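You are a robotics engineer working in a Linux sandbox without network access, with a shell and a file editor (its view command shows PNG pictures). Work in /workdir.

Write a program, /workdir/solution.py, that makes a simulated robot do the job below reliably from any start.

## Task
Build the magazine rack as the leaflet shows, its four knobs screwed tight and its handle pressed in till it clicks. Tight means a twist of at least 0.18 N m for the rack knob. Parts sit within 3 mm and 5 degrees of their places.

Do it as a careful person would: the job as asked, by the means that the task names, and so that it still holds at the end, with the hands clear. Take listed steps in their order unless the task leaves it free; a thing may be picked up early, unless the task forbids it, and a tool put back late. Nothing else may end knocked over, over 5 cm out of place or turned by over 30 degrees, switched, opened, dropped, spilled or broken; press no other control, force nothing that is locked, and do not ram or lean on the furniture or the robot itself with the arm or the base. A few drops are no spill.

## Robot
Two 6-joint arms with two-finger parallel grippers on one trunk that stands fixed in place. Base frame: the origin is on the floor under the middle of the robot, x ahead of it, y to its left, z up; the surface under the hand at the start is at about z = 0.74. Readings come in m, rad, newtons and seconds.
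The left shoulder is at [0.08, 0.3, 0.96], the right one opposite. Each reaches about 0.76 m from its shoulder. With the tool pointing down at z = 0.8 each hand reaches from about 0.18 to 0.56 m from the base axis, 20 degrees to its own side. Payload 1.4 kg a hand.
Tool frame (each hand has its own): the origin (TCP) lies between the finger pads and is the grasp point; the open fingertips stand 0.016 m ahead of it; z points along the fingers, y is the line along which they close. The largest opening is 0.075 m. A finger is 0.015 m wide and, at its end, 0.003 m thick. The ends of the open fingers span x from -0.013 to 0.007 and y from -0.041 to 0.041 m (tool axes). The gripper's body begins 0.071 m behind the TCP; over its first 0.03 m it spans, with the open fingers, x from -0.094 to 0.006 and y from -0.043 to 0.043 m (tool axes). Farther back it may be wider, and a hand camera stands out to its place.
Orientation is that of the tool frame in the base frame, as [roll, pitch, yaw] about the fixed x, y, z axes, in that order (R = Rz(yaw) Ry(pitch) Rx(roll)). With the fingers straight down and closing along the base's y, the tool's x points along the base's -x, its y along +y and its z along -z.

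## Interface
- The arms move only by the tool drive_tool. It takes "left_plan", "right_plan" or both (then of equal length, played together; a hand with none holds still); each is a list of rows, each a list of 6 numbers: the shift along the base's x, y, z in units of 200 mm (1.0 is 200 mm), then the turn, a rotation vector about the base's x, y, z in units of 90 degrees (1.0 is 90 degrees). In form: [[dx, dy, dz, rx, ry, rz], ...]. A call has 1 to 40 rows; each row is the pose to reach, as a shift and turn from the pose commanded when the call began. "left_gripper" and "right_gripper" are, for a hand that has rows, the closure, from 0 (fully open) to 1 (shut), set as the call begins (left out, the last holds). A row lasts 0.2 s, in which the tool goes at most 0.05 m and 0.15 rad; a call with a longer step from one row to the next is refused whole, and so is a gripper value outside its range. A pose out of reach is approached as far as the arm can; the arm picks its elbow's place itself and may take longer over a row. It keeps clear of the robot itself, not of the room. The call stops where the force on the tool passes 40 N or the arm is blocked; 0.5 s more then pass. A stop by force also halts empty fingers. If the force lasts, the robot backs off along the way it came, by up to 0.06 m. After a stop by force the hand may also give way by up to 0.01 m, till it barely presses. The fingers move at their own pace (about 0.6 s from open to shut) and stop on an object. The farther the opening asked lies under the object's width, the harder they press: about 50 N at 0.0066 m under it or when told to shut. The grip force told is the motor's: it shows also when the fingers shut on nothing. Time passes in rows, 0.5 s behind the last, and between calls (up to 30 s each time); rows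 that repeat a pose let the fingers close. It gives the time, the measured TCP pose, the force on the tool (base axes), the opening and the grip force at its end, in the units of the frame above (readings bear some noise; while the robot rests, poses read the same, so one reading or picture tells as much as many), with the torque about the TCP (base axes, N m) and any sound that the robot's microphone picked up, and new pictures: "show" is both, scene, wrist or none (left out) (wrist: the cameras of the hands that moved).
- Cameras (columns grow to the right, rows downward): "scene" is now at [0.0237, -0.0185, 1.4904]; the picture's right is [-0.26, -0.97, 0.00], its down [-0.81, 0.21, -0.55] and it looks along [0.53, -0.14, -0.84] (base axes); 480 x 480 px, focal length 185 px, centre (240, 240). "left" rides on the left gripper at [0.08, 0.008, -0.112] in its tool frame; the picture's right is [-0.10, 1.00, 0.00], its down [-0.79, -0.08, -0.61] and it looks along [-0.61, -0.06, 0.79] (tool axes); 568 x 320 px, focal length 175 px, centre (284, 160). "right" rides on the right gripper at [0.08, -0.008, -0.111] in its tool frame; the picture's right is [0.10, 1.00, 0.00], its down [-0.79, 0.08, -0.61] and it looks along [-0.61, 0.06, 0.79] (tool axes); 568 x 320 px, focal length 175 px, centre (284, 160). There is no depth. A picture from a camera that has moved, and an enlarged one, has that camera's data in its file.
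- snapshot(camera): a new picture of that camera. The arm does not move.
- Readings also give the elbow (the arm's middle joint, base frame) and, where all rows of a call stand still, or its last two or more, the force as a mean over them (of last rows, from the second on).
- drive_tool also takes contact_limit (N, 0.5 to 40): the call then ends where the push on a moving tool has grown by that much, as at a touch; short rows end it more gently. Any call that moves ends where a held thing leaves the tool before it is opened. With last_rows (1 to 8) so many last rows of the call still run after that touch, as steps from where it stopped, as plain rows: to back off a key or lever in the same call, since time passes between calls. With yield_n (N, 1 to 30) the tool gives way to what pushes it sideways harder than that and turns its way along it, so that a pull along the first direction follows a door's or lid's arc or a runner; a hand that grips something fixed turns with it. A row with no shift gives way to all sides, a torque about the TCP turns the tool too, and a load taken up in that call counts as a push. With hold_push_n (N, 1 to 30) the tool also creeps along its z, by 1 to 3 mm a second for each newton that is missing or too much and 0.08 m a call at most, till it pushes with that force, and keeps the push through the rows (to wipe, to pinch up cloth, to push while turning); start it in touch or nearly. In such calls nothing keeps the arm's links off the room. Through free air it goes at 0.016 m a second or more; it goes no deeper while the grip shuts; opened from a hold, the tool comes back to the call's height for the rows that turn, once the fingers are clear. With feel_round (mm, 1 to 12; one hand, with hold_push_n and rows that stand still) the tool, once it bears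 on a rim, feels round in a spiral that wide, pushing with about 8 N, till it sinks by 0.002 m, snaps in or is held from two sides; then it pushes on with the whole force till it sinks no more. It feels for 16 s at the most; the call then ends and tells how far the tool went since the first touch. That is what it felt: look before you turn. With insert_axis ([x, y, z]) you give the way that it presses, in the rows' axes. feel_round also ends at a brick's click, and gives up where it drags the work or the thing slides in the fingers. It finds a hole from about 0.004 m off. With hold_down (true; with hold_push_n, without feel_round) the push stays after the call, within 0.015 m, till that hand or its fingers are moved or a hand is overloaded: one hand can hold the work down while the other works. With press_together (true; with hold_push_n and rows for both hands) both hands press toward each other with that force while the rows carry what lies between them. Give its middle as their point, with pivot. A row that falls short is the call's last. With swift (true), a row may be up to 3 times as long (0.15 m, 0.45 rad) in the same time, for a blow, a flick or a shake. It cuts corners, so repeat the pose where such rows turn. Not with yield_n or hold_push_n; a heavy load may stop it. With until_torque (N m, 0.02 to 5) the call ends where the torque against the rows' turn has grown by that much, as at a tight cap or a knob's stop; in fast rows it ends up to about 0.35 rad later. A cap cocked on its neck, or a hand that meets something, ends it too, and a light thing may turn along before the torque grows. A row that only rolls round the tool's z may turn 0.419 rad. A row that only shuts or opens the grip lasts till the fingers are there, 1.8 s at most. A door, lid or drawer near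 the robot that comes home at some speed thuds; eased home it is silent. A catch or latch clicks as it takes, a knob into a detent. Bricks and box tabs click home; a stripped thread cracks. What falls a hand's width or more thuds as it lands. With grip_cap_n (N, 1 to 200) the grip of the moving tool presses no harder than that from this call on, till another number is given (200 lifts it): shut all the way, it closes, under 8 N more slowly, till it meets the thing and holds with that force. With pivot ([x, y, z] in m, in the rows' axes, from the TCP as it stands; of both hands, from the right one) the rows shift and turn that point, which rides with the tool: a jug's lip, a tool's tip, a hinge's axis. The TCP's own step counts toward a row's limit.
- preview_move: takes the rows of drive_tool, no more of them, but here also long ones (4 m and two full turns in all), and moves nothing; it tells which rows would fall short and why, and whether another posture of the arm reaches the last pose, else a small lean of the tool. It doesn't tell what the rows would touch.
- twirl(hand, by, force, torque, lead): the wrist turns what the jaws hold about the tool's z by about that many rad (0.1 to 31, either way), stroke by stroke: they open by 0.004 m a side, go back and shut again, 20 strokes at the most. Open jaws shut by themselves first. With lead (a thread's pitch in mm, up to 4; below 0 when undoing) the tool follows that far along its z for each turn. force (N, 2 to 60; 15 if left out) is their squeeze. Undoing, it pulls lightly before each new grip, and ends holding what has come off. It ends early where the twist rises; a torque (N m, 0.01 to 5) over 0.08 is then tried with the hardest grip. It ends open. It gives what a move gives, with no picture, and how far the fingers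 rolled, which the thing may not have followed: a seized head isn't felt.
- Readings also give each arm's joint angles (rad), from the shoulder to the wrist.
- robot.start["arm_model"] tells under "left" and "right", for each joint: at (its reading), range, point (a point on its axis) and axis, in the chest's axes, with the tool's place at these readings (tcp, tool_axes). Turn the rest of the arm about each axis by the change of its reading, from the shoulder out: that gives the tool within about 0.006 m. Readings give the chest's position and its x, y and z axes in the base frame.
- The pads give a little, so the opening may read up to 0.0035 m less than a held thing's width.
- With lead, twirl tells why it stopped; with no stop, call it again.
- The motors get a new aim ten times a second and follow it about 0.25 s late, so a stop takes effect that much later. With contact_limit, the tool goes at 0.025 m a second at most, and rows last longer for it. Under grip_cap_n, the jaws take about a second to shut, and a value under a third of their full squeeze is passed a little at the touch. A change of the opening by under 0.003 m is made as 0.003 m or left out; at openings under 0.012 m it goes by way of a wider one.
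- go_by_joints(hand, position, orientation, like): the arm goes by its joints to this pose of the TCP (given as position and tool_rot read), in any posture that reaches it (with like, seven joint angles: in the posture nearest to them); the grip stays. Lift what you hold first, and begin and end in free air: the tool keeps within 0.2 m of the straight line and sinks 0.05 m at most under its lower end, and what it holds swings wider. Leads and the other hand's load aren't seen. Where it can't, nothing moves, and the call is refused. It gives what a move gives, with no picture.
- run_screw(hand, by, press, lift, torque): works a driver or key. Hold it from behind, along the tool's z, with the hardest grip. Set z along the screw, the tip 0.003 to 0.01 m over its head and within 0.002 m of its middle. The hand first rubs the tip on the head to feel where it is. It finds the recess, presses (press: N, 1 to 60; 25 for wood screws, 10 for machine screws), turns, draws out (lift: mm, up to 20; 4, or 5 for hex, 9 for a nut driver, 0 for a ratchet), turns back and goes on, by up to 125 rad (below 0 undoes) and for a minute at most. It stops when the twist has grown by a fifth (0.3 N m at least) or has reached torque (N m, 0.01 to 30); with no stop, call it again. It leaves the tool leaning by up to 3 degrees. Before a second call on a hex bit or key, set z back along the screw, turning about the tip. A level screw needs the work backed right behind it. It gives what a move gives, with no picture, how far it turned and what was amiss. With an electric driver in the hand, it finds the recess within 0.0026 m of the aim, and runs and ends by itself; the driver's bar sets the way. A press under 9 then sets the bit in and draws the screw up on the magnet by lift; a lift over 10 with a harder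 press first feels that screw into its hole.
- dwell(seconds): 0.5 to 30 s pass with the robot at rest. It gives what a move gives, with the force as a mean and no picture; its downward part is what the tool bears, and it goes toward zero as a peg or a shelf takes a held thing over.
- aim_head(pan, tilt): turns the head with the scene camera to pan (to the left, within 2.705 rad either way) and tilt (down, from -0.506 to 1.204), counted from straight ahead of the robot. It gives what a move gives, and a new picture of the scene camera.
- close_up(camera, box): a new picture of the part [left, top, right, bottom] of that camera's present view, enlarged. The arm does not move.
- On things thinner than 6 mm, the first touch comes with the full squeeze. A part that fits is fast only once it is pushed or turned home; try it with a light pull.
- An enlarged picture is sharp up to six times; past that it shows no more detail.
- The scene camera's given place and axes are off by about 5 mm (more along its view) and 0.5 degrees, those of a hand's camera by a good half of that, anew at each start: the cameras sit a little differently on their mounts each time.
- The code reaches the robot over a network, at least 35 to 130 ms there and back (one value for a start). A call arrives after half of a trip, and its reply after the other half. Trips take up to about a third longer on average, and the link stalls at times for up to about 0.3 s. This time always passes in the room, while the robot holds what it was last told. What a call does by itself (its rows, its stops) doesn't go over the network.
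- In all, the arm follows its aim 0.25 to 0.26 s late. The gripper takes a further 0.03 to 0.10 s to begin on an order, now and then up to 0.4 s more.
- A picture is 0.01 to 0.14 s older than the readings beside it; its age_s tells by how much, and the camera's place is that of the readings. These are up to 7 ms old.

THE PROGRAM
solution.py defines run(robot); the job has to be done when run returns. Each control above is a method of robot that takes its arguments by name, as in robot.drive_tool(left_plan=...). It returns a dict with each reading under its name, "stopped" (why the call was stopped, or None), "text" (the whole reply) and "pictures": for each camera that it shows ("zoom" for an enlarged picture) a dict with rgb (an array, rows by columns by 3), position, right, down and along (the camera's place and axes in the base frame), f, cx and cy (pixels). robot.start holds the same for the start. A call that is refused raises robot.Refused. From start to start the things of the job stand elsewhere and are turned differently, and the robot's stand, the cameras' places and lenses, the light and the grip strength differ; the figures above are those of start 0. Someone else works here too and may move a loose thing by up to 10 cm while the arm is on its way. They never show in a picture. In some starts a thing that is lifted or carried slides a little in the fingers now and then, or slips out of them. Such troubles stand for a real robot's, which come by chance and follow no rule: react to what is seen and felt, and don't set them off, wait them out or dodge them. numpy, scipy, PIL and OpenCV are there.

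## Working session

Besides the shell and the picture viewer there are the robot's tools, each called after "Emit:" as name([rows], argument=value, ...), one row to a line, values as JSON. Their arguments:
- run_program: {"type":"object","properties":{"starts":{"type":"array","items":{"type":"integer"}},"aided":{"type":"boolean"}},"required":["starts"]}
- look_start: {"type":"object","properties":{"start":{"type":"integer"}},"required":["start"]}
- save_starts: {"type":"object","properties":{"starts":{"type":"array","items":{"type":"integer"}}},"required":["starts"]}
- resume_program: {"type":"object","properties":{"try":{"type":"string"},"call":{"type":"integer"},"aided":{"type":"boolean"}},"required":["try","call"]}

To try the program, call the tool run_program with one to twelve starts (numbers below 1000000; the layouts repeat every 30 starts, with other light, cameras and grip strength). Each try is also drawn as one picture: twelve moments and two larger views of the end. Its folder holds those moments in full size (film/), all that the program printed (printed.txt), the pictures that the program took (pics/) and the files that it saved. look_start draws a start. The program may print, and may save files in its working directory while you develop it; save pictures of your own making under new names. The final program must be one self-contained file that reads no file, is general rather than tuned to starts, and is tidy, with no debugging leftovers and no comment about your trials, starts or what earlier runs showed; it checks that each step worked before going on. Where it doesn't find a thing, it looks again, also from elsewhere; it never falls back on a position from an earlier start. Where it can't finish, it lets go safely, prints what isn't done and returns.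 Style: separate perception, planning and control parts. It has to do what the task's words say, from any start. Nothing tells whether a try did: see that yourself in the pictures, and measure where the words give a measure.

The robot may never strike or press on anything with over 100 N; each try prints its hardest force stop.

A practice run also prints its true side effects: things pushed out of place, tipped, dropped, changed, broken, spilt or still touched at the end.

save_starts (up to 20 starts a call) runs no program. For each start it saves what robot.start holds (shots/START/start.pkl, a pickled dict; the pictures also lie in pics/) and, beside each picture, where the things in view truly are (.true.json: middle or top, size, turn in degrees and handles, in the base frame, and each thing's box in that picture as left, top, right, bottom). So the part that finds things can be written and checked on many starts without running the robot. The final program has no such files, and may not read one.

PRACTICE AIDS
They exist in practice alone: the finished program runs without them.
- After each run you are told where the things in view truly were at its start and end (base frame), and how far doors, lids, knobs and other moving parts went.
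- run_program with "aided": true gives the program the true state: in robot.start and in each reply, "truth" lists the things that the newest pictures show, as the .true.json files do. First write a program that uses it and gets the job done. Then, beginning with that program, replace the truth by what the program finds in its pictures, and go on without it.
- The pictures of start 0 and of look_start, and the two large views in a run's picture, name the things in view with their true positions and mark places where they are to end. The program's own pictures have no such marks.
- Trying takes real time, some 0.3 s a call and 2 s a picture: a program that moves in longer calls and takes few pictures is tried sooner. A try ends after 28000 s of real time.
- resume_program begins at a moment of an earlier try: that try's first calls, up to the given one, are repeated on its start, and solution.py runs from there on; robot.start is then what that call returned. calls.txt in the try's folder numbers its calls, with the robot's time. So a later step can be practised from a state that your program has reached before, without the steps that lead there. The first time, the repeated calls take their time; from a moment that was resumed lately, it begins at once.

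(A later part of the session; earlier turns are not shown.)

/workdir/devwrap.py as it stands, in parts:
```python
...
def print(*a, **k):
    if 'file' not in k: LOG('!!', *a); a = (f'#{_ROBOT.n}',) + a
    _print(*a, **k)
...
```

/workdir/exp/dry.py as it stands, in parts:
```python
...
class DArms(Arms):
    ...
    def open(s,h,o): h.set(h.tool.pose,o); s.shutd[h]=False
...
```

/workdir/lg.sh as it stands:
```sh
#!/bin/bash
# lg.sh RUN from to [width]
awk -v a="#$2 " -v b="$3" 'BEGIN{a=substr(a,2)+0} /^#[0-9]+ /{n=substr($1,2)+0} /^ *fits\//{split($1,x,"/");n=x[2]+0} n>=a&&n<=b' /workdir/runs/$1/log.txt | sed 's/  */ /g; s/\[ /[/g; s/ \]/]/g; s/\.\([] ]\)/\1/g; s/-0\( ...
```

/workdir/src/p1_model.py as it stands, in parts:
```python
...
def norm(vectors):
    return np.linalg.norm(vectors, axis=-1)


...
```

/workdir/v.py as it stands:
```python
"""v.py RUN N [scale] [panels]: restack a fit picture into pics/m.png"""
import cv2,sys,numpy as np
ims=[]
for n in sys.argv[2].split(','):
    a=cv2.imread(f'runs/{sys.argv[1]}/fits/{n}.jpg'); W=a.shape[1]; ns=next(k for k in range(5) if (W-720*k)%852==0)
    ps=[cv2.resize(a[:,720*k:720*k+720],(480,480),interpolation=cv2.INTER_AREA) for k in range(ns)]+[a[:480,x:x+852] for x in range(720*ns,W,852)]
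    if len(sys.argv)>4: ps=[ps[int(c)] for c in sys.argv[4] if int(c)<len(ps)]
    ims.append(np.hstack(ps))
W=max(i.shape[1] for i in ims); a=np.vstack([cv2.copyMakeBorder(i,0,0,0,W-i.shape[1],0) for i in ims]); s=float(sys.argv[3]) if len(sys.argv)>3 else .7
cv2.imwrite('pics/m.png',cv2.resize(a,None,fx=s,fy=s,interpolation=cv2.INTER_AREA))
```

```bash
cd /workdir; cat src/p5_control.py; cat runs/030_start134/printed.txt; ./lg.sh 030_start134 30 100 170
```

```text
# =============================================================================
# CONTROL
# =============================================================================

FAST, CALM, SLOW, CREEP = 0.036, 0.024, 0.012, 0.004  # metres a row


class Arms:
    """Sends true tool poses to the motors and keeps the hands' models at their readings."""

    ROW_UNITS = np.r_[[0.2] * 3, [np.pi / 2] * 3]
    MAX_ROWS = 24
    LOST, DRIFT = 6.0, 0.3  # variances of an aim, in those of a reading

    def __init__(self, robot, world, calibrations):
        self.robot, self.world, self.calibrations = robot, world, calibrations
        self.reply = None
        self.clicked = False
        self.note(robot.start)
        self.aims = {hand: self.reading(hand) for hand in world.hands.values()}
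        self.doubts = dict.fromkeys(self.aims, self.LOST)

    def note(self, reply):
        """Takes over the readings of a reply."""
        self.reply = reply
        self.clicked |= bool(re.search("heard.*(click|snap)", reply["text"]))
        for side, hand in self.world.hands.items():
            reading = self.reading(hand)
            hand.set(self.calibrations[side].true_pose(reading), reply[side + "_width"])
            hand.misreading = hand.kinematics.joints(reading) - hand.kinematics.joints(hand.tool.pose)

    def _follow_aim(self, hand, twist, pressing):
        """Keeps track of the pose that the motors aim at, which the rows count from and the readings scatter about."""
        aim = displaced(self.aims[hand], twist)
        error = difference(aim, self.reading(hand))
        if self.reply["stopped"] or span(error) > (0.04 if pressing else 6 * MM):
            gain, self.doubts[hand] = 1.0, self.LOST
        else:
            gain = 0.0 if pressing else self.doubts[hand] / (self.doubts[hand] + 1)
            self.doubts[hand] = (1 - gain) * self.doubts[hand] + self.DRIFT
        self.aims[hand] = displaced(aim, gain * error)

    def reading(self, hand):
        pose = shift(*self.reply[hand.side + "_position"])
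        pose[:3, :3] = Rotation.from_euler("xyz", self.reply[hand.side + "_tool_rot"]).as_matrix()
        return pose

    def squeezes(self, hand):
        return self.reply[hand.side + "_gripper_force"] > 5

    def push_felt(self, hand):
        return self.reply[hand.side + "_wrist_force"][2]

    def twist_felt(self, hand):
        """The torque against a clockwise turn about the vertical."""
        return self.reply[hand.side + "_wrist_torque"][2]

    def play(self, twists, openings=None, pressing=False, **options):
        """One call of the motors, with a list of twists for each hand; tells why it stopped early, if it did."""
        for hand, rows in twists.items():
            options[hand.side + "_plan"] = (np.array(rows) / self.ROW_UNITS).tolist()
        for hand, opening in (openings or {}).items():
            options[hand.side + "_gripper"] = float(np.clip(1 - opening / MAX_OPENING, 0, 1))
        self.note(self.robot.drive_tool(**options))
        for hand, rows in twists.items():
            self._follow_aim(hand, rows[-1], pressing)
        for hand in twists:
            self._check_load(hand)
        return self.reply["stopped"]

    def _check_load(self, hand):
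        load = hand.load
        if load is not None and hand.opening < HANDLING[load.shape].width / 2:
            hand.load = None
            self.world.lose(load)
            raise Trouble(f"the {load.name} slipped out of the fingers")

    def drive(self, paths, pace, rests=0, openings=None, **options):
        """Moves hands together through lists of poses of equal length; tells why it stopped early, if it did."""
        tracks = {hand: [self.aims[hand]] + [self.calibrations[hand.side].reading_for(pose) for pose in poses]
                  for hand, poses in paths.items()}
        legs = {hand: np.array([difference(a, b) for a, b in zip(track, track[1:])]) for hand, track in tracks.items()}
        lengths = np.max([span(leg) for leg in legs.values()], 0)
        marks = np.r_[0, np.cumsum(lengths + 1e-9)]
        ticks = np.interp(np.linspace(0, marks[-1], int(marks[-1] / pace) + 2), marks, np.arange(len(marks)))
        ticks = np.r_[ticks, [ticks[-1]] * rests] * (1 - 1e-9)
        rows = {hand: [displaced(tracks[hand][int(t)], legs[hand][int(t)] * (t % 1)) for t in ticks] for hand in paths}
        for first in range(0, len(ticks) - 1, self.MAX_ROWS):
            stopped = self.play({hand: [difference(poses[first], pose) for pose in poses[first + 1:][:self.MAX_ROWS]]
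                                 for hand, poses in rows.items()}, openings, **options)
            if stopped:
                return stopped
        return None

    def move(self, hand, *poses, pace=SLOW, rests=0, opening=None, **options):
        """A move that nothing should stop."""
        stopped = self.drive({hand: poses}, pace, rests, None if opening is None else {hand: opening}, **options)
        if stopped:
            raise Trouble(f"the {hand.side} hand was stopped: {stopped}")

    def travel(self, hand, goal, opening=None):
        """Goes to a pose by a way that is clear of all known things."""
        self.move(hand, *plan_route(self.world, hand, goal), pace=FAST if hand.load is None else CALM, rests=2)
        if opening is not None:
            self.open(hand, opening)

    def settle(self, hand, goal, within=1 * MM, tries=2):
        """Repeats small moves till the tool is read to be at the goal."""
        for _ in range(tries):
            error = difference(hand.tool.pose, goal)
            if max(norm(error[:3]), 0.1 * norm(error[3:])) < within:
                break
            self.move(hand, goal, rests=1)

    def line_up(self, hand, pose, height):
        """Holds a load over a pose, correcting till its pegs are read to be well within their play."""
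        for _ in range(4):
            self.move(hand, holding(hand, pose, height), rests=1)
            if norm(peg_offsets(hand.load, pose)[:, :2]).max() < 0.65 * HANDLING[hand.load.shape].play:
                break

    def feel(self, hand, goal, push):
        """Creeps toward a pose; tells whether something was met on the way."""
        return self.drive({hand: [goal]}, CREEP, pressing=True, contact_limit=push) is not None

    def swing(self, hand, poses, opening, **options):
        """A quick stroke through the poses, one row each, while the fingers go to an opening; tells why it stopped."""
        rows = [difference(self.aims[hand], self.calibrations[hand.side].reading_for(pose)) for pose in poses]
        return self.play({hand: rows[:1] + rows}, {hand: opening}, swift=True, **options)

    def ease(self, hand):
        """Stops pressing on whatever the hand bears on."""
        self.drive({hand: [hand.tool.pose]}, SLOW, pressing=True)

    def open(self, hand, opening):
        if abs(hand.opening - opening) > 3 * MM:
            self.play({hand: np.zeros((1, 6))}, {hand: opening}, grip_cap_n=200)

    def shut(self, hand, force=200):
        self.play({hand: np.zeros((3, 6))}, {hand: 0.0}, grip_cap_n=force)


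#70 Trouble while trying to place the base: the left hand's camera does not show what it should.
inject knob 627
#662 Trouble while trying to turn a knob up: a knob lies where it cannot be taken as it should.
#665 Trouble while trying to turn a knob up: a knob lies where it cannot be taken as it should.
#667 Trouble while trying to turn a knob up: a knob lies where it cannot be taken as it should.
#667 Not done: screw a knob tight (3 times)
#667 Not done: press in the handle
#667 Not done: check the rack
#30 54s {right_gripper: 0.44} R 1r [0 0 0 0 0 0] p[214.3 -502.5 1041.2] F[0.2 -0.3 1] T[-0.02, -0.05, -0.02] w42.1 g0 
#31 60s R 21r [163.1 345.5 -243.2 -1.3 23.1 114.2] p[374.9 -155.3 799.1] F[-3.3 -1.7 1.2] T[-0.04, 0.02, -0.09] w42.1 g0 
 fits/33 0.3s [(205, 225), (211, 251)] right hand[0.5 2 1.2 0.3 0.4 0](0, 0) knob[0 -0.2 0 0 0 0](34, 37)~0.80
#34 61s R 2r [3 -1.4 0.6 0.3 0.1 0.1] p[380.1 -156.6 799.7] F[-3.8 -1.5 0.3] T[-0.02, -0.01, -0.04] w42.1 g0 
#35 63s R 4r [-0.4 -0.4 -35.4 0 0.1 0.1] p[379.3 -159 765.1] F[0.2 -0.4 1.6] T[-0.06, 0.01, -0.02] w42.1 g0 
 fits/37 0.3s [(185, 205), (152, 182)] right hand[0.1 -0.1 -0.4 0 0 0](0, 0) knob[0.1 0.2 0 0 0 0](29, 31)~0.81
#38 64s R 2r [-0.1 0.6 -6.1 -0.1 0.1 -0.1] p[380.1 -159.3 757.7] F[-3.4 -1.8 1.5] T[-0.04, 0.01, -0.03] w42.1 g0 
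#39 66s R 2r [-0.3 0.8 0.2 0 -0.1 0.1] p[379.8 -158 757.5] F[-3.8 -2.9 1.7] T[-0.04, -0.03, 0.03] w42.1 g0 
#40 67s {right_gripper: 1.0} R 3r [0 0 0 0 0 0] p[379.5 -157.6 757.2] F[-3.7 -1.6 2] T[0.04, -0.03, 0.01] w25.9 g51 
#41 68s R 4r [0.2 0.1 39.7 -0.1 0.2 0.1] p[380.7 -156.8 794.7] F[0.6 0.5 -3.4] T[0.0, -0.01, 0.0] w25.9 g51 
#42 76s R 24r [46.7 -221.1 10.8 -0.2 -2 -0.3] p[427.1 -378.6 808.1] F[-3.8 0.5 1.1] T[-0.02, 0.01, -0.03] w25.9 g51 
#43 77s R 4r [-17.4 -31.2 -30.1 0.2 1.2 -0.1] p[410.4 -408.8 779.2] F[-0.2 0.4 0.6] T[0.03, 0.01, -0.02] w25.9 g51 
 fits/44 0.2s [(160, 166)] right hand[1.4 -1.2 -0.4 0.3 0.3 0.1](19, 21)
#45 80s {contact_limit: 15} R 8r [-1.3 1.6 -28.5 0.3 0.2 0.1] p[408.3 -408.1 755.2] F[-1.5 0.6 13.8] T[0.17, 0.07, -0.01] w25.9 g51 
 fits/46 0.2s [(156, 166)] right hand[-0.6 -0.5 -1.8 0.3 0.2 -0.1](16, 20)
 touch [0.4 0.6 0.3 -0.4 -0.2 0]
#47 81s R 1r [-0.4 0.4 5.5 -0.1 -0.1 -0.1] p[408.9 -407.5 756.4] F[3.5 -0.4 1.6] T[0.04, -0.01, -0.01] w25.9 g51 
#48 82s {right_gripper: 0.44} R 1r [0 0 0 0 0 0] p[409 -407.6 756.6] F[0.4 -0.4 1.1] T[-0.04, 0.02, 0.02] w42.1 g0 
#49 84s R 4r [0.7 -0.2 40.7 -0.1 -0.1 0] p[409 -407.4 793.9] F[3.9 -0.1 -1.9] T[-0.03, -0.03, -0.04] w42.1 g0 
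 fits/51 0.4s [(250, 263), (158, 164)] right hand[0.6 0.1 1.5 -0.1 0 0.1](0, 0) knob[0.3 1.3 0 0 0 0](36, 39)~0.84
#52 94s R 21r [-193.8 -88.1 244.5 1.7 -22.6 -113.6] p[216.5 -496.5 1038] F[-0.7 -0.6 -2.1] T[-0.02, 0.02, 0.02] w42.1 g0 
#53 95s {left_gripper: 0.44} L 1r [0 0 0 0 0 0] p[218.7 491.3 1043.5] F[-1.2 -2.5 -2.2] T[0.03, 0.01, 0.01] w42.1 g0 
#54 102s L 24r [261 -441.7 -85 27.9 14.3 -173.5] p[478.9 50.2 958.5] F[-8 6.5 -1.9] T[-0.02, -0.03, 0.01] w42.1 g0 
#55 104s L 11r [-89.5 -166.7 -163.6 8.9 7.9 -41.9] p[390.9 -116.9 794.4] F[1.8 -4.3 0.3] T[0.07, 0.03, 0.0] w42.1 g0 
 fits/57 0.4s [(52, 77), (197, 199)] left hand[-30.1 30.9 4.5 -2.6 2.8 0.3](0, 0) knob[0 0.3 0 0 0 0](30, 41)~0.61
#58 107s L 5r [13.1 38.8 5.9 -2.9 0.4 0.1] p[403.1 -77.4 797.4] F[-2 1.4 -1] T[-0.06, -0.03, 0.05] w42.1 g0 
#59 108s L 2r [0.1 -0.3 1.2 -0.1 0 0] p[403.9 -77.9 799.4] F[-1.7 1.5 -1.7] T[-0.04, -0.04, 0.01] w42.1 g0 
#60 109s L 4r [-0.4 0 -31.3 3.7 3.3 0] p[403.1 -78.2 772] F[-4.7 4.9 0.4] T[0.03, 0.02, 0.02] w42.1 g0 
 fits/62 0.4s [(100, 113), (230, 233)] left hand[-5.1 1.3 -2.8 -0.7 -0.3 -0.1](0, 0) knob[0 0.7 0 0 0 0](23, 23)~0.78
#63 111s L 2r [4.1 1.4 -10.6 0.6 0.1 -0.3] p[406.7 -76.6 761.6] F[-1.2 0.3 1.1] T[0.02, 0.02, 0.01] w42.1 g0 
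#64 112s L 2r [0.2 0 -0.9 0.1 -0.1 0] p[406.5 -76.6 760.8] F[-1.4 0.9 2] T[0.05, 0.02, -0.02] w42.1 g0 
#65 114s {left_gripper: 1.0} L 3r [0 0 0 0 0 0] p[406.7 -77.1 760.3] F[-4.1 4.2 1.1] T[-0.01, -0.02, 0.0] w25.9 g51 
#66 115s L 4r [0.2 -0.9 40.2 0 0.1 0] p[406.9 -77.8 796.7] F[6.1 -8.4 -1.6] T[0.06, -0.01, -0.02] w25.9 g51 
#67 124s L 24r [67 236.9 155.9 -3.9 -7.6 84.2] p[475 158.3 953.1] F[-6 3 -3.3] T[-0.03, -0.05, 0.01] w25.9 g51 
#68 130s L 24r [-56 228.4 -28.9 0.1 7.5 110.7] p[417.1 387.4 927.6] F[-1.1 -0.8 0.4] T[0.04, 0.02, -0.01] w25.9 g51 
#69 132s L 8r [-8.4 -3.1 -141.4 0 0 0] p[410.6 384.2 785.8] F[-0.2 0 -0.1] T[0.01, 0.01, 0.01] w25.9 g52 
 fits/70 0.2s [(74, 221)] left hand[-12 -18.9 -3.5 1.8 -0.2 -0.1](21, 22)
!! Trouble while trying to place the base: the left hands camera does not show what it should.
#71 134s L 5r [1.8 0.5 50.3 0.1 -0.1 0.1] p[412.6 385.3 832.4] F[3.3 0.7 -2.4] T[0.03, -0.05, -0.01] w25.9 g51 
 fits/73 0.4s [(263, 313), (489, 514)] base[0 0 0 0 0 0](234, 258)~0.87 handle stand[0.1 0.2 0 0 0 -0.1](207, 221)~0.86 spindle tray[-0.4 -0.1 0 0 0 -0.1](154, 169)~0.83 
#74 143s L 15r [-172.3 95.9 209 13.2 -15 24.3] p[240.4 480.3 1043.9] F[1.7 1.7 1.1] T[-0.01, -0.02, 0.02] w25.9 g51 
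#75 144s {left_gripper: 0.47} L 1r [0 0 0 0 0 0] p[239.9 480.7 1043.7] F[2.9 2.1 2.5] T[-0.02, -0.03, 0.04] w39.7 g0 heard: thud
#76 152s L 24r [246.2 -431.8 1.5 2.2 -10.8 -84.9] p[486.6 83.7 1041.4] F[5.3 -1.5 1.1] T[-0.02, 0.14, -0.02] w39.7 g0 left hand out of reach, approached as far as the arm
#77 154s L 7r [-1.8 0.8 -117.4 7.1 13.2 0] p[490.9 83.3 929.1] F[-8.9 3.8 -2.5] T[-0.05, -0.08, -0.02] w39.7 g0 
 fits/79 0.4s [(421, 441), (517, 583)] left hand[-12.7 -31.3 3.1 1 0.1 0](0, 37) base[0 0 0 0 0 0](558, 579)~0.95
#80 156s L 4r [-7.2 -2.4 -1.1 -2.2 -4.3 -4] p[486.6 81.4 927.7] F[-8.2 4.2 -2.8] T[0.0, -0.01, 0.06] w39.7 g0 
#81 157s L 2r [-2.5 -0.4 0.3 0.3 0.5 -0.3] p[480.7 81.5 927.9] F[-6.6 3 -1.7] T[-0.02, -0.01, 0.04] w39.7 g0 
#82 159s L 7r [1.1 -0.1 -64.6 2 4.2 0] p[481.5 82.6 865.5] F[0.2 -0.2 1.8] T[0.04, 0.0, 0.0] w39.7 g0 
 fits/84 0.3s [(398, 414), (474, 540)] left hand[-6.4 -8.9 -1.2 0.4 -0.4 0.2](3, 23) base[0 0 0 0 0 0](505, 533)~0.93
#85 161s L 2r [-3.4 3.6 -9.1 -0.3 0 0.1] p[477.3 86 853.3] F[6 -3.3 0.9] T[0.06, -0.04, 0.02] w39.7 g0 
#86 162s L 2r [0.8 -0.3 0.8 -0.3 -0.2 0] p[478.3 86 853.7] F[5.9 -3.5 -0.2] T[0.03, 0.05, 0.02] w39.7 g0 
#87 166s R 15r [241 301.8 -112 2 5 68.4] p[456.6 -194.2 927.7] F[0.6 -0.5 1.9] T[0.01, -0.01, -0.05] w42.1 g0 
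 fits/89 0.3s [(331, 351), (382, 444)] right hand[0.8 -1.7 0 -0.1 -0.3 0.1](0, 0) base[0 0 0 0 0 0](482, 503)~0.94
#90 168s R 7r [1 1.5 -65.5 -0.3 0.3 0.1] p[458.2 -191.5 863.7] F[2.2 -0.6 1.4] T[0.0, 0.0, 0.03] w42.1 g0 
 fits/92 0.2s [(300, 323), (348, 402)] right hand[-0.9 -1.1 0.5 0 0.1 0](0, 0) base[0 0 0 0 0 0](467, 480)~0.96
#93 170s R 2r [-1.2 -0.1 -5.5 0 -0.2 -0.1] p[455.7 -192.3 856.4] F[4.7 1.8 -1] T[0.03, 0.03, 0.03] w42.1 g0 
#94 172s {grip_cap_n: 30, left_gripper: 1.0} L 3r [0 0 0 0 0 0] p[479 85.9 854.8] F[5.1 -2.9 0.4] T[0.17, 0.07, 0.0] w15.7 g30 
#95 174s {grip_cap_n: 30, right_gripper: 1.0} R 3r [0 0 0 0 0 0] p[457 -192.2 857.4] F[-2.2 -1.5 0.4] T[0.06, -0.05, -0.02] w15.7 g30 
#96 178s L 16r [-164.4 38.6 8.9 0.8 -0.7 4.7] p[309.7 133.6 861.7] F[4.3 0.8 -5.1] T[-0.1, 0.09, 0.07] w15.7 g30 R 16r [-141.7 52.7 0.4 -0.2 0.1 4.4] p[314.6 -143.8 857.7
#97 179s {left_gripper: 0.47} L 1r [0 0 0 0 0 0] p[314.1 126.2 864.1] F[0.2 -0.5 -0.2] T[0.11, 0.03, -0.01] w39.7 g0 
#98 181s {right_gripper: 0.47} R 1r [0 0 0 0 0 0] p[314.9 -142.2 857.3] F[-1.8 -1.3 0] T[0.02, -0.02, 0.02] w39.7 g0 
#99 182s L 6r [3.7 -2.3 69.6 -0.1 0 0] p[318.7 121.7 933.5] F[-0.1 0.7 -1.1] T[0.01, -0.04, 0.01] w39.7 g0 R 6r [0.1 -0.5 70 -0.2 0 -0.1] p[315 -140.6 926.4] F[0.7 0.6 -2
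#100 192s L 22r [-127.5 375.9 115.5 0.6 -5.2 80.6] p[189.5 498.2 1047.5] F[0.7 0.1 -1.5] T[0.01, 0.03, 0.04] w39.7 g0 
```

```bash
cd /workdir; cat src/p3_map.py; ./py v.py 030_start134 57 1.0
```

```text
def footprint(pose, size, margin=0.0):
    return apply(pose, np.array([(1, 1, 0), (-1, 1, 0), (-1, -1, 0), (1, -1, 0)]) * (np.array(size) / 2 + margin))


class TopView:
    """Scene pictures laid out on a level plane, each cell marked by its colour."""

    CELL = 2 * MM
    CORNER = np.array([0.16, -0.84])
    CELLS = (480, 840)

    def __init__(self, views, height):
        self.eye, self.z = views[0].camera.place, TABLE_Z + height
        self.places = self.CORNER + np.stack(np.meshgrid(*map(np.arange, self.CELLS), indexing="ij"), -1) * self.CELL
        points = np.dstack([self.places, np.full(self.CELLS, self.z)])
        features, inset = np.tile(COLOURS[UNKNOWN], (*self.CELLS, 1)), np.zeros(self.CELLS)
        for view in views:
            pixels = view.project(points)[0]
            inside = np.minimum(pixels, view.size - 1 - pixels).min(-1)
            better = inside > inset
            features[better], inset[better] = view.features(pick(view.rgb, pixels))[better], inside[better]
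        red, blue, bright = (features / COLOUR_SCALE).transpose(2, 0, 1)
        self.masks = {GREEN: (abs(red) < 0.08) & (abs(blue) < 0.11),
                      BRASS: (red > 0.1) & (blue < -0.27),
                      WALNUT: (red > 0.22) & (red - blue > 0.17) & (blue > -0.27),
                      BLUE: (red < 0.105) & (blue - red > 0.1),
                      WHITE: (red > 0.08) & (abs(red - blue + 0.02) < 0.1) & (bright > -0.1)}

    def blobs(self, mask, thinnest):
        """The places of each connected patch, largest first."""
        disc = cv2.getStructuringElement(cv2.MORPH_ELLIPSE, (int(thinnest / self.CELL) | 1,) * 2)
        count, numbers = cv2.connectedComponents(cv2.morphologyEx(mask.astype(np.uint8), cv2.MORPH_OPEN, disc))
        return sorted((self.places[numbers == k] for k in range(1, count)), key=len, reverse=True)

    def hidden_by(self, corner_sets, margin=0.0):
        """The cells that lie behind convex sets of points, as seen from the camera."""
        mask = np.zeros(self.CELLS, np.uint8)
        for corners in corner_sets:
            rays = corners - self.eye
            flat = self.eye[:2] + rays[:, :2] * (self.z - self.eye[2]) / np.minimum(rays[:, 2:], -0.05)
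            cells = ((flat - self.CORNER) / self.CELL).round().astype(np.int32)
            cv2.fillConvexPoly(mask, cv2.convexHull(np.ascontiguousarray(cells[:, ::-1])), 1)
        return cv2.dilate(mask, np.ones((2 * int(margin / self.CELL) + 1,) * 2)) > 0

    def unexplained(self, colour, world):
        """The cells on the table that have a colour which none of the known things may have put there."""
        alike = (colour, BEECH, BRASS, UNKNOWN)
        bodies = world.things() + [world.leaflet] * world.known(world.leaflet)
        known = [apply(body.pose, solid.corners) for body in bodies for solid in body.shape.solids
                 if solid.material in alike]
        table = footprint(world.table.pose, world.table.shape.size, -4 * MM)
        return self.masks[colour] & self.hidden_by([table]) & ~self.hidden_by(known, 3 * MM)

    def rectangles(self, mask, size, count):
        """The poses at which a rectangle covers most of the mask, best first."""
        half = int(np.hypot(*size[:2]) / 2 / self.CELL) + 8
        x, y = np.mgrid[-half:half + 1, -half:half + 1] * self.CELL
        best, yaws = np.zeros(self.CELLS, np.float32), np.zeros(self.CELLS)
        for yaw in np.arange(-90, 90, 2 if size[0] > size[1] else 180) * DEG:
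            beyond = np.maximum(abs(x * np.cos(yaw) + y * np.sin(yaw)) - size[0] / 2,
                                abs(y * np.cos(yaw) - x * np.sin(yaw)) - size[1] / 2) - 2 * MM
            kernel = np.where(beyond < 0, 1.0, -0.4 * (beyond < 8 * MM)) / (beyond < 0).sum()
            score = cv2.filter2D(mask.astype(np.float32), -1, kernel.astype(np.float32), borderType=cv2.BORDER_CONSTANT)
            yaws[score > best] = yaw
            best = np.maximum(best, score)
        poses = []
        while len(poses) < count and best.max() > 0.12:
            cell = np.unravel_index(best.argmax(), self.CELLS)
            poses.append(shift(*self.places[cell], self.z) @ turn(z=yaws[cell]))
            best[self.hidden_by([footprint(poses[-1], size, 8 * MM)])] = 0
        return poses


@dataclass
class Mark:
    """The patch of colour by which a thing is spotted on the table."""

    LEVEL = 0.012  # of its middle over the table

    colour: int
    size: tuple
    height: float = LEVEL  # of its middle in the thing's frame
    attitudes: tuple = (np.eye(4),)  # the ways in which the thing may lie, the usual one first

    def sites(self, top, world):
        return top.rectangles(top.unexplained(self.colour, world), self.size, 3)

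    def poses(self):
        """The poses that the thing may have in the frame of a site."""
        return [attitude @ shift(z=-self.height) for attitude in self.attitudes]


MARKS = {BASE: Mark(WALNUT, BASE_SIZE), TRAY: Mark(BLUE, TRAY_SIZE), STAND: Mark(BLUE, STAND_SIZE),
         RAIL: Mark(WALNUT, RAIL_SIZE, RAIL_SIZE[2] / 2, tuple(turn(x=k * np.pi / 2) for k in range(4))),
         KNOB: Mark(BRASS, KNOB_SIZE, KNOB_SIZE[2] / 2,
                    (np.eye(4), turn(x=np.pi), *(spin @ turn(y=np.pi / 2) for spin in spins(12)))),
         SPINDLE: Mark(WALNUT, (SPINDLE_LENGTH, SPINDLE_WIDTH, 0), SPINDLE_LENGTH / 2, (turn(y=np.pi / 2),)),
         HANDLE: Mark(WALNUT, (GRIP_LENGTH, GRIP_WIDTH, 0), GRIP_HEIGHT, (turn(x=np.pi / 2), turn(x=-np.pi / 2)))}


def find_table(top):
    """The pose and shape of the green table top, or None. The shape lies a little low, so as to hide nothing."""
    patches = [blob for blob in top.blobs(top.masks[GREEN], 14 * MM) if len(blob) > 500]
    if not patches:
        return None
    (x, y), (length, width), angle = cv2.minAreaRect((np.vstack(patches) / MM).astype(np.float32))
    size = (length * MM, width * MM, 0.0)
    return on_table(x * MM, y * MM, angle * DEG), Shape([slab((*size[:2], -10 * MM), GREEN, -11 * MM)], size=size)


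def find_leaflet(top, table):
    """The pose and shape of the leaflet, a card that leans back from the middle of its foot, or None."""
    patches = top.blobs(top.masks[WHITE] & top.hidden_by([footprint(table.pose, table.shape.size, -0.02)]), 6 * MM)
    patches = [patch for patch in patches if len(patch) > 1500 and patch[:, 0].mean() > table.place[0]]
    if not patches:
        return None
    paper = patches[0]

    def in_frame(yaw):
        return paper @ turn(z=yaw)[:2, :2]

    yaw = min(np.arange(-30, 30) * DEG, key=lambda a: np.ptp(np.percentile(in_frame(a)[:, 0], (0.2, 8))))
    flat = in_frame(yaw)
    foot = flat[flat[:, 0] < np.percentile(flat[:, 0], 0.2) + 0.03]
    half, back, height = np.ptp(foot[:, 1]) / 2, 0.135, 0.265
    corners = [(x + t, y, z) for x, z in ((0, 0), (back, height)) for y in (-half, half) for t in (0, 3 * MM)]
    beads = [beads_along((0.012, y, 0), (back + 0.012, y, height), 0.015)[::2] for y in np.linspace(-half, half, 20)]
    pose = turn(z=yaw) @ shift(foot[:, 0].min(), foot[:, 1].min() + half, TABLE_Z)
    return pose, Shape([Solid(corners, UNKNOWN)], beads)


class Calibration:
    """Kalman filter for how far a tool truly lies from its reading.

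    The state has the joints' zero errors, a shift of the whole arm, a shift and a turn
    of the tool, and the joints' play, which is forgotten as they move.
    """

    LASTING = np.r_[np.array([1.0, 1.0, 1.0, 1.5, 1.5, 2.0]) * DEG, [8 * MM] * 3, [4 * MM] * 3, [1.5 * DEG] * 3]
    PLAY = np.array([0.25, 0.25, 0.25, 0.5, 0.5, 0.5]) * DEG
    MEMORY = 0.5

    def __init__(self, kinematics):
        self.kinematics = kinematics
        self.state = np.zeros(21)
        self.covariance = np.diag(np.r_[self.LASTING, self.PLAY] ** 2)
        self.joints = None

    def _model(self, pose):
        jacobian = self.kinematics.jacobian(self.kinematics.joints(pose))
        return np.hstack([jacobian, np.vstack([pose[:3, :3].T, np.zeros((3, 3))]), np.eye(6), jacobian])

    def true_pose(self, reading):
        return reading @ from_twist(self._model(reading) @ self.state)

    def reading_for(self, pose):
        reading = pose
        for _ in range(2):
            reading = pose @ inverse(from_twist(self._model(reading) @ self.state))
        return reading

    def spread(self, reading):
        """The doubt about the tool's pose, grown by the way it has come since the last look."""
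        joints = self.kinematics.joints(reading)
        way = np.inf if self.joints is None else norm(joints - self.joints) + 0.1
        kept = np.r_[np.ones(15), np.full(6, np.exp(-way / self.MEMORY))]
        self.joints = joints
        self.state = self.state * kept
        new_play = np.diag(np.r_[np.zeros(15), self.PLAY ** 2] * (1 - kept ** 2))
        self.covariance = self.covariance * np.outer(kept, kept) + new_play
        model = self._model(reading)
        return np.linalg.cholesky(model @ self.covariance @ model.T + 1e-10 * np.eye(6))

    def learn(self, reading, twist, covariance):
        """Takes over a fit that started from the present estimate and its spread."""
        model = self._model(reading)
        before = model @ self.covariance @ model.T + 1e-10 * np.eye(6)
        gain = self.covariance @ model.T @ np.linalg.inv(before)
        self.state = self.state + gain @ twist
        self.covariance = self.covariance - gain @ (before - covariance) @ gain.T


class Eyes:
    """Takes the pictures and keeps the world up to date with them."""

    HEAD_TILT = 1.05
    MAX_ZOOM = 6

    def __init__(self, robot, world):
        self.robot, self.world = robot, world
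        self.scene = Body("scene")
        self.frames = {}
        self.mounts = {}
        self.calibrations = {side: Calibration(hand.kinematics) for side, hand in world.hands.items()}

    def open(self, readings):
        """Turns the head to the table and notes each camera's whole view and place."""
        picture = self.robot.aim_head(pan=0.0, tilt=self.HEAD_TILT)["pictures"]["scene"]
        self.scene.local = camera_pose(picture)
        self.frames["scene"] = View(picture, self.scene)
        for side, hand in self.world.hands.items():
            picture = self.robot.start["pictures"][side]
            hand.camera.local = self.mounts[side] = inverse(readings[side]) @ camera_pose(picture)
            self.frames[side] = View(picture, hand.camera)

    def view(self, camera, points=None):
        """A new picture of one camera, enlarged as far as it still shows the points."""
        frame = self.frames[camera.name]
        pixels = np.array([(0, 0), frame.size]) if points is None else frame.project(points)[0].clip(0, frame.size)
        share = max((np.ptp(pixels, axis=0) / frame.size).max() + 0.03, 1 / self.MAX_ZOOM)
        if share > 0.9:
            return View(self.robot.snapshot(camera=camera.name)["pictures"][camera.name], camera, frame.balance)
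        size = np.ceil(frame.size * share)
        corner = np.clip((pixels.min(0) + pixels.max(0) - size) / 2, 0, frame.size - size).round()
        box = [int(v) for v in (*corner, *(corner + size))]
        return View(self.robot.close_up(camera=camera.name, box=box)["pictures"]["zoom"], camera, frame.balance)

    def extent(self, body):
        return np.vstack([apply(rider.pose, rider.shape.corners) for rider in self.world.things(body)])

    def fit(self, views, freedoms, bodies=None):
        return Fit(views, bodies or self.world.things(), self.world.scenery(), freedoms)

    # ---- The whole table

    def overview(self, camera):
        if camera is not self.scene:
            return [self.view(camera)]
        return [self.view(camera, footprint(on_table(0.55, y), (0.7, 0.66, 0))) for y in (0.32, -0.36)]

    def survey(self, upright):
        """Checks that each loose thing is where it was, and seeks those of the missing ones that should be upright."""
        world, views = self.world, self.overview(self.scene)
        if not world.known(world.table):
            self._find_furniture(TopView(views, 0))
        loose = [body for body in world.things() if body.parent is None]
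        if loose:
            fit = self.fit(views, {body: sliding(body, 1.5 * MM, 0.5 * DEG) for body in loose})
            shifted = [body for body in loose if norm(fit.result(body)[0][:3]) > 2 * MM or fit.firmness(body) < 0.4]
            fit.undo()
            for body in loose:
                found, expected = fit.counts(world.things(body))
                if (body in shifted or found < 0.7 * expected) and not self.locate(body):
                    world.lose(body)
        sought = [body for body in upright if body in world.missing]
        top = TopView(views, Mark.LEVEL) if sought else None
        for body in sought:
            self._seek(body, top)

    def _find_furniture(self, top):
        world, table = self.world, find_table(top)
        if table is None:
            raise Trouble("the table is not to be seen")
        world.table.local, world.table.shape = table
        world.missing.remove(world.table)
        leaflet = find_leaflet(top, world.table)
        if leaflet is not None:
            world.leaflet.local, world.leaflet.shape = leaflet
            world.missing.remove(world.leaflet)

    def _seek(self, body, top):
        world = self.world
        for site in MARKS[body.shape].sites(top, world):
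            body.put(on_table(*site[:2, 3], yaw_of(site)))
            world.missing.remove(body)
            if self.locate(body):
                return
            world.missing.append(body)

    def locate(self, body):
        """Places one loose thing exactly, in an enlarged scene picture; tells whether it is there.

        It may look a little nearer or farther than it is, and the handle may lean in its stand.
        """
        world, views = self.world, [self.view(self.scene, self.extent(body))]
        sight, level = self.scene.place - body.middle, body.place[2]
        spread = np.c_[sliding(body, 6 * MM, 2.7 * DEG), np.r_[0.007 * sight @ body.pose[:3, :3], 0, 0, 0]]
        leaning = {world.handle: freedom(0, (1.5 * DEG, 0, 0))} if body is world.stand is world.handle.parent else {}
        fits = [self.fit(views, {body: spread}, [rider for rider in world.things(body) if rider not in leaning])]
        fits += [self.fit(views, {**leaning, body: 0.3 * spread}, world.things(body))]
        body.put(shift(*sight * (level - body.place[2]) / sight[2]) @ body.pose)
        if fits[-1].confirms(body, 0.45):
            return True
        for fit in reversed(fits):
            fit.undo()
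        return False

    def spot(self, body, camera):
        """The sites at which a camera shows something like a missing thing."""
        return MARKS[body.shape].sites(TopView(self.overview(camera), Mark.LEVEL), self.world)

    def examine(self, body, pose):
        """Tries each way that a missing thing may lie at a site, with all cameras; tells whether it is there."""
        world, mark, site = self.world, MARKS[body.shape], Body("site", pose=pose)
        hands, length = world.hands.values(), mark.size[0]
        points = np.vstack([apply(shift(*step) @ pose @ local, body.shape.corners) for local in mark.poses()[:2]
                            for step in itertools.product((-0.02, 0.02), (-0.02, 0.02), (0, 0.04))])
        views = [self.view(camera, points) for camera in (self.scene, *(hand.camera for hand in hands))]
        world.missing.remove(body)

        def attempt(start, local, freedoms):
            site.local, body.local, body.parent = start, local, site
            fit = self.fit(views, freedoms, world.things(body))
            outcome = fit.score(), site.pose, body.pose, fit.confirms(body, 0.5)
            LOG('   attempt', round(outcome[0], 1), 1000 * body.middle, body.pose[:3, 2], outcome[3])
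            fit.undo()
            return outcome

        wide = {site: freedom((8 * MM + 0.04 * length, 8 * MM, 8 * MM), (0, 0.25 * length, 3 * DEG))}
        start, _, _ = first_choice([attempt(raised(pose, height), mark.poses()[0], wide) for height in (0, 0.02, 0.04)])
        close = {site: freedom(2 * MM, (0, 0.03 * length, 7 * MM / length))}
        close.update({hand.tool: freedom(1.5 * MM) for hand in hands})
        _, lying, found = first_choice([attempt(start, local, close) for local in mark.poses()])
        body.put(lying)
        if not found:
            world.lose(body)
        return found

    def level_scene_camera(self):
        """Corrects the scene camera's height and lean by the things that stand on the table."""
        world = self.world
        loose = [body for body in world.things() if body.parent is None]
        groups = ([world.base], [world.tray], [world.stand], world.rails, world.knobs)
        views = [self.view(self.scene, np.vstack([self.extent(b) for b in group if b in loose]))
                 for group in groups if set(group) & set(loose)]
        if not views:
            raise Trouble("none of the things is to be seen")
        over_things = shift(*-loose[0].place) @ self.scene.pose
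        leaning = carried_over(freedom((0, 0, 8 * MM), (0.6 * DEG, 0.6 * DEG, 0)), over_things)
        self.fit(views, {self.scene: leaning, **{body: sliding(body, 3 * MM, 1 * DEG) for body in loose}})

    # ---- The hands

    def measure_mount(self, hand):
        """Finds where a hand's camera sits from the look of its own open fingers."""
        tips = apply(hand.tool.pose, [(x, y, z) for x, z in ((0.01, 0.03), (-0.02, -0.03)) for y in (-0.06, 0.06)])
        views = [self.view(hand.camera, tips)]
        fit = Fit(views, hand.fingers, hand.bodies(), {hand.camera: freedom(3 * MM, 0.3 * DEG)})
        if fit.share() < 0.55:
            fit.undo()

    def look(self, hand, freedoms=None, details=()):
        """Finds a hand's true pose in its camera's picture, along with other free frames.

        Each of the details, a camera and some points, adds an enlarged picture.
        """
        views = [self.view(camera, points) for camera, points in (*details, (hand.camera, None))]
        readings = {other: view.reading @ inverse(self.mounts[other.side])
                    for view in views for other in self.world.hands.values() if view.camera is other.camera}
        spreads = {}
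        for other, reading in readings.items():
            spreads[other.tool] = self.calibrations[other.side].spread(reading)
            other.set(self.calibrations[other.side].true_pose(reading), other.opening)
        fit = self.fit(views, {**spreads, **(freedoms or {})})
        standing = [body for body in self.world.things() if not body.rides_on(hand.tool)]
        found, expected = fit.counts(standing, views[-1])
        if found < 0.4 * expected - 4:
            fit.undo()
            raise Trouble(f"the {hand.side} hand's camera does not show what it should")
        for other, reading in readings.items():
            self.calibrations[other.side].learn(reading, *fit.result(other.tool))
        return fit

    def watch(self, hand, body):
        """Finds the hand's pose beside a part that it is about to take."""
        root = body.root
        freedoms = {root: sliding(root, 1 * MM, 0.5 * DEG)}
        if body.shape is KNOB:
            freedoms[body] = sliding(body, 2 * MM, 0)
        if not self.look(hand, freedoms, [(self.scene, self.extent(root))]).confirms(body, 0.4):
            raise Trouble(f"the {body.name} is no longer where it was")

    def sight(self, hand, seat, looseness=1.0):
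        """Measures a hand's load and its seat on the base, from the head and from both hands."""
        load, base = hand.load, self.world.base
        length, width, height = load.shape.size
        lowest = TABLE_Z + (0.03 if load.shape is RAIL else RAIL_TOP if load.shape is KNOB else 0)
        flat = footprint(seat, (length, width, 0), np.array([0.02, 0.02, 0]))[:, :2]
        points = np.array([(x, y, z) for x, y in flat for z in (lowest, self.extent(load)[:, 2].max())])
        cameras = [self.scene, self.world.partner(hand).camera] + [hand.camera] * (length == width)
        between_pads = freedom((1.5 * MM, 0.5 * MM, 1.5 * MM), (0.5 * DEG, 2 * DEG, 0.5 * DEG))
        for scale in (looseness, 4, 10):
            slip = carried_over(scale * between_pads, load.local)
            if load.shape is KNOB:
                slip = sliding(load, scale * 1.2 * MM, 0)
            fit = self.look(hand, {base: sliding(base, scale * 0.7 * MM, scale * 0.2 * DEG), load: slip},
                            [(camera, points) for camera in cameras])
            if fit.confirms(load, 0.45 if scale == looseness else 0.3):
                return
        raise Trouble(f"the {load.name} does not lie in the fingers as it should")

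    def verify(self, hand, parts):
        """Checks, from the head and from both hands, that parts sit on the base where they were put."""
        base, points = self.world.base, np.vstack([self.extent(part) for part in parts])
        cameras = [self.scene, self.world.partner(hand).camera] + [hand.camera] * (len(parts) > 1)
        freedoms = {base: sliding(base, MM, 0.3 * DEG)}
        freedoms.update({part: freedom((0.5 * MM, 0.5 * MM, 3 * MM), (DEG, DEG, 0)) for part in parts})
        fit = self.look(hand, freedoms, [(camera, points) for camera in cameras])
        astray = [part for part in parts if norm(fit.result(part)[0][:3]) > 3 * MM or fit.misses([part])]
        LOG('   verify', *[f'{part.name} {fit.result(part)[0][2] * 1000:.1f} {fit.counts([part])}' for part in parts])
        for part in set(parts) - set(astray):
            part.local = fit.origins[part]
        if astray:
            raise Trouble(f"a {astray[0].name} is not seen to sit in its place")
```

View /workdir/pics/m.png

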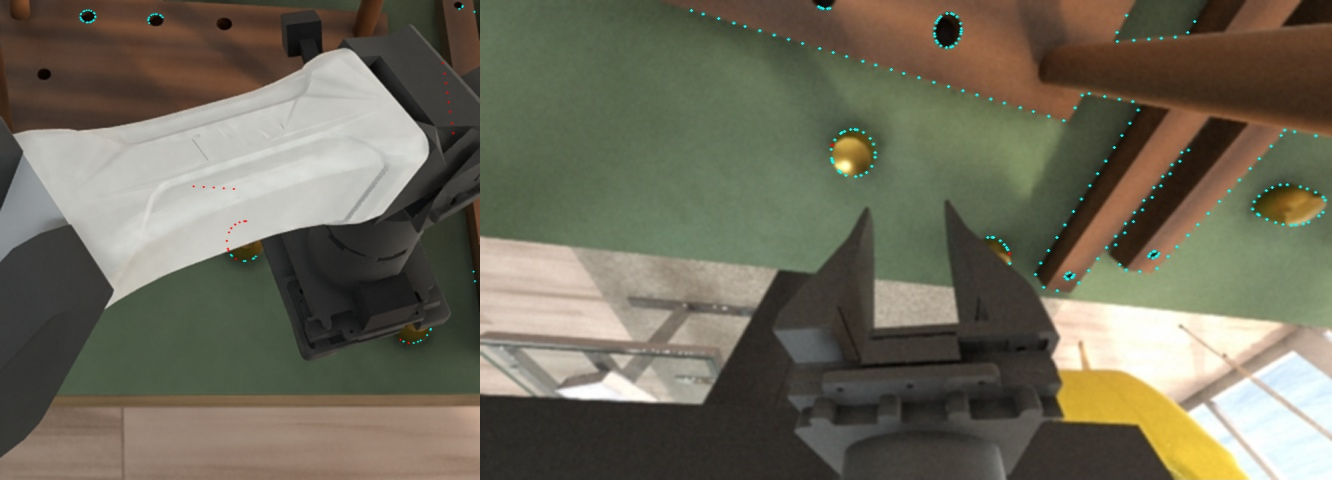

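```bash
cd /workdir; ./lg.sh 030_start134 0 29 200 | grep -v "^ fits/[0-9] " | cut -c1-190; ./lg.sh 030_start134 100 300 400 | grep -o "left hand\[[^]]*\]" | head -40 | tr '\n' ' '
```

```text
#1 1s aim_head {pan: 0.0, tilt: 1.05} 
#2 2s {right_gripper: 0.6} R 1r [0 0 0 0 0 0] p[399.7 -301 884.8] F[0 0.7 0] T[-0.03, -0.02, -0.05] w30.0 g0 
#3 5s L 9r [-20.1 0.1 90 0 0 0] p[338.9 499.1 977.6] F[1 -0.9 -2.6] T[-0.01, -0.01, 0.05] w75.1 g0 R 9r [-20 40 90 0 0 0] p[379.7 -262.2 973.2] F[0.1 -0.9 -2.2] T[-0.01, -0.03, 0.05] w30.0 g
#4 8s L 15r [-135.4 5.7 62.2 9.4 -18.8 53.8] p[199.6 503.3 1039.9] F[-0.6 -3.3 -3.6] T[0.0, 0.01, 0.01] w75.1 g0 R 15r [-176.3 -243.1 66.1 -9.2 -18.4 -54.8] p[202.2 -502.4 1039.6] F[-1.9 2.8
== checkpoint clear the view call 4 t=8
 fits/7b 0.1s [(383, 419)] base[0 0.1 0.1 0 0 0](383, 419)~0.85
 fits/8b 0.1s [(284, 327)] handle[0 0 0 -0.2 0 0](219, 250)~0.84 handle stand[-2.5 6.4 6.7 0 0 0.1](284, 327)~0.75
 fits/9b 0.1s [(227, 244)] spindle tray[0 0 0 0 0 0](227, 244)~0.58
 fits/10 0.1s [(108, 108)] rail[-3.2 4.1 8.1 0 0 0](108, 108)~0.94
 fits/10b 0.1s [(108, 108)] rail[-0.1 0.1 0.3 0 0 0](108, 108)~0.94
 fits/11 0.1s [(103, 104)] rail[-1.9 3.1 8.6 0 0 1.8](103, 104)~0.94
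 fits/11b 0.1s [(103, 104)] rail[-0.2 0.2 0.4 0 0 0](103, 104)~0.94
 fits/12 0.0s [(22, 23)] knob[-0.9 -0.1 1.4 0 0 0.1](22, 23)~0.80
 fits/12b 0.0s [(22, 23)] knob[0 0.1 0.1 0 0 0](22, 23)~0.80
 fits/13 0.1s [(21, 24)] knob[-1.5 -0.8 1.4 0 0 0.1](21, 24)~0.67
 fits/13b 0.0s [(20, 23)] knob[0 -0.1 0.1 0 0 0](20, 23)~0.67
 fits/14 0.1s [(24, 24)] knob[-1.5 -0.5 2.3 0 0 0.2](24, 24)~0.78
 fits/14b 0.0s [(24, 24)] knob[0 -0.1 0.2 0 0 0](24, 24)~0.78
 fits/15 0.1s [(23, 23)] knob[-1.4 0.4 1.2 0 0 0.3](23, 23)~0.78
 fits/15b 0.0s [(24, 24)] knob[0 -0.1 0.1 0 0 0](24, 24)~0.78
 fits/20 1.1s [(513, 520), (268, 268), (396, 412), (478, 487), (516, 518)] scene[8.2 -0.2 3.6 -0.1 -0.5 0.3](0, 0) base[-0.3 3.3 0 0 0 -0.4](966, 972)~0.99 handle stand[-2.1 7.4 0 0 0 -0.2](
#21 32s L 15r [82.8 -387.9 -29.9 -1.6 10.9 -93.9] p[284.6 116.6 1010.8] F[-3 2.1 -2] T[-0.02, -0.01, -0.05] w75.1 g0 
 fits/22 0.0s [(87, 90)] left[-1 1.1 -1.3 -0.1 -0.1 0.2](0, 0)
 fits/23 0.2s [(174, 353)] left hand[18.7 9.8 -2.6 -0.7 -5.1 6.5](0, 0)
#24 37s L 16r [-66.6 374.2 31.6 -1.5 -5.5 100.7] p[218.7 491.5 1042.5] F[0 0 -2.7] T[0.04, 0.03, 0.02] w75.1 g0 
#25 41s R 14r [117.4 331.6 -29.8 2.7 10.5 80.9] p[320.6 -171.8 1010.1] F[-4.2 -1.8 -1.3] T[0.03, -0.04, 0.05] w30.0 g0 
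#26 42s {right_gripper: 0.0} R 1r [0 0 0 0 0 0] p[320.5 -171.7 1010.2] F[0.4 0.1 -0.5] T[-0.02, -0.01, 0.01] w75.1 g0 
 fits/27 0.1s [(81, 88)] right[-1.8 -1.3 1.4 -0.2 0.1 0](0, 0)
 fits/28 0.2s [(393, 451)] right hand[11.4 -6.4 -3.1 1.5 -0.5 0.6](0, 0)
#29 46s R 13r [-105.4 -329.2 29.8 -1.4 -10.2 -80.1] p[214.2 -502.7 1040.6] F[0.5 -0.1 1.3] T[0.01, 0.09, 0.0] w75.1 g0 
== checkpoint find the parts call 29 t=46
left hand[-1 -2.8 3.6 0 0 -0.3] left hand[0.3 -0.3 0.9 0 0 0] left hand[0.1 -0.3 0.5 0.1 0 0] left hand[-0.3 -0.8 0.8 0.1 -0.3 0] left hand[0 -0.3 0.4 0.1 -0.1 0] left hand[0 -0.3 0.4 0.1 -0.1 0] left hand[0.1 -0.5 0.6 0.1 -0.1 -0.1] left hand[0 -0.3 0.4 0.1 -0.1 0] left hand[0 -0.3 0.4 0.1 -0.1 0] left hand[0.6 -1.1 1 0.2 0 0] left hand[0.2 -0.3 0.5 0 0 0] left hand[0.1 -0.4 0.5 0 0 0] left hand[-0.3 0.9 0.5 -0.1 -0.1 -0.1] left hand[-0.1 0 0.3 0 -0.1 0] left hand[0 0 0.4 0 0 0] left hand[-0.6 -1 0.8 0.2 -0.2 0] left hand[0 -0.2 0.4 0 0 0] left hand[-0.1 -0.2 0.3 0 0 0] left hand[1.9 0 0.3 -0.1 0.2 -0.2] left hand[0.2 0 0.2 0 0 0] left hand[0.2 -0.1 0.3 0 0 0] left hand[3.1 -9.6 -12.1 0.1 -0.4 0.1] left hand[3.1 -2.5 -9.3 0 -0.1 0.3] left hand[-9.1 0.6 4.5 -0.2 -0.9 0.7] left hand[-1.9 0.6 0.9 0 -0.2 0] left hand[-1.7 -1.3 -0.5 0.1 -0.3 0.3] left hand[-0.9 -1.8 -0.8 0.1 -0.2 0.4] left hand[-1.5 1.2 1.8 -0.2 -0.3 0.1] left hand[-0.3 -5 -3.9 0.1 -0.8 0.1] left hand[1.6 -3 -2.7 0.2 -0.3 0.1] left hand[-4.3 -6.3 2.9 0.5 -0.7 0.2] 
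```

```bash
cd /workdir; cat > exp/hc.py <<'E'
import re,sys,glob,numpy as np
for d in sorted(sum([glob.glob(f'runs/{r}_*') for r in sys.argv[1:]],[])):
    out=[]
    for l in open(d+'/log.txt'):
        m=re.match(r'\s*fits/(\d+)',l)
        if m:
            for s,v in re.findall(r'(left|right) hand\[([^\]]*)\]',l):
                v=np.array(v.split(),float); out.append((np.linalg.norm(v[:3]),s[0],int(m[1])))
    big=sorted(out,reverse=True)[:6]
    print(d[5:],' '.join(f'{s}{n}:{a:.0f}' for a,s,n in big))
E
./py exp/hc.py 021 024 029 030
```

```text
021_start16 r28:10 l23:9 r41:4 r61:4 l97:4 r536:4
021_start17 l23:10 l130:4 r69:4 r28:4 r53:4 r658:4
021_start18 l23:12 l43:7 r85:5 l33:5 r680:4 l160:4
021_start19 r28:12 l42:9 l23:8 r55:6 r67:5 l121:4
021_start30 r29:11 l44:7 l24:7 l141:5 r811:4 r709:4
021_start31 l66:10 l56:9 l23:7 r43:5 r33:4 l68:4
021_start32 l33:12 r38:9 l81:5 r43:4 l669:3 l100:3
021_start33 r43:6 r28:5 l23:4 l136:4 r34:3 r64:3
021_start34 l23:14 r28:14 r34:7 r45:7 l260:5 r56:4
021_start37 l61:7 l23:6 l283:4 l156:4 r82:4 l33:3
021_start45 l23:11 r28:9 r54:6 l108:5 r448:5 r64:5
021_start6 r64:5 l129:5 l23:5 r53:5 r896:4 r124:4
024_start35 l23:11 l84:10 l157:6 l179:5 r28:5 l56:5
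024_start38 l23:14 r43:7 r34:7 l66:5 r105:4 l930:4
024_start39 r85:13 l23:13 r28:8 r74:5 r134:5 l43:5
024_start40 l23:10 r28:6 r1063:5 l44:5 l125:4 r69:4
024_start41 r38:13 r44:9 l33:6 r172:5 l177:4 r76:4
024_start42 l65:5 r28:4 l159:4 r909:4 r582:3 r95:3
024_start43 r28:7 l23:6 r68:4 r54:4 l306:4 l169:4
024_start44 l33:12 l65:8 l115:6 l127:5 r38:4 l120:4
024_start46 r53:6 r73:4 l131:3 r95:3 r43:3 r126:3
024_start48 l23:10 r66:9 l44:6 l33:5 r56:4 r708:4
024_start60 l23:10 r28:8 l43:8 l141:5 r65:5 r571:4
024_start66 r34:7 r46:6 r28:6 l121:5 l23:4 r404:4
029_start105 r28:9 l23:8 l111:5 r55:5 r34:4 r44:4
029_start121 l23:12 r28:8 l56:7 r43:6 l67:5 l87:5
029_start128 r28:12 r44:7 l66:7 l23:6 r34:4 l76:4
029_start129 r28:10 l23:9 r66:9 r55:7 l42:4 l33:3
029_start131 l23:9 r28:8 r34:7 r87:5 l159:5 r78:4
029_start133 l23:9 r28:8 r66:7 r137:6 r838:5 l142:4
029_start136 l23:12 r28:11 r822:5 l107:4 r63:4 l59:3
029_start138 l23:13 r65:6 l43:5 r99:5 r55:5 l77:4
029_start139 l43:8 l23:6 l138:5 r75:4 l444:4 r64:4
029_start47 r28:6 l117:4 r933:4 r392:3 r700:3 l705:3
029_start63 r84:6 r945:4 l178:3 l43:3 l315:3 l33:3
029_start94 r33:9 r28:9 l23:5 l269:4 l934:4 l143:4
030_start120 r28:12 l23:10 r569:9 l42:7 r664:6 l137:4
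030_start122 r28:9 l23:7 r52:5 l65:5 l75:4 r586:4
030_start125 l23:20 l85:11 l156:6 l56:6 l183:5 r28:5
030_start127 l23:13 r28:9 l43:7 l880:6 l625:5 r85:5
030_start130 r28:15 l23:9 r33:6 r90:5 l146:4 r1168:4
030_start134 l57:43 l79:34 l70:23 l23:21 l243:16 r28:13
```

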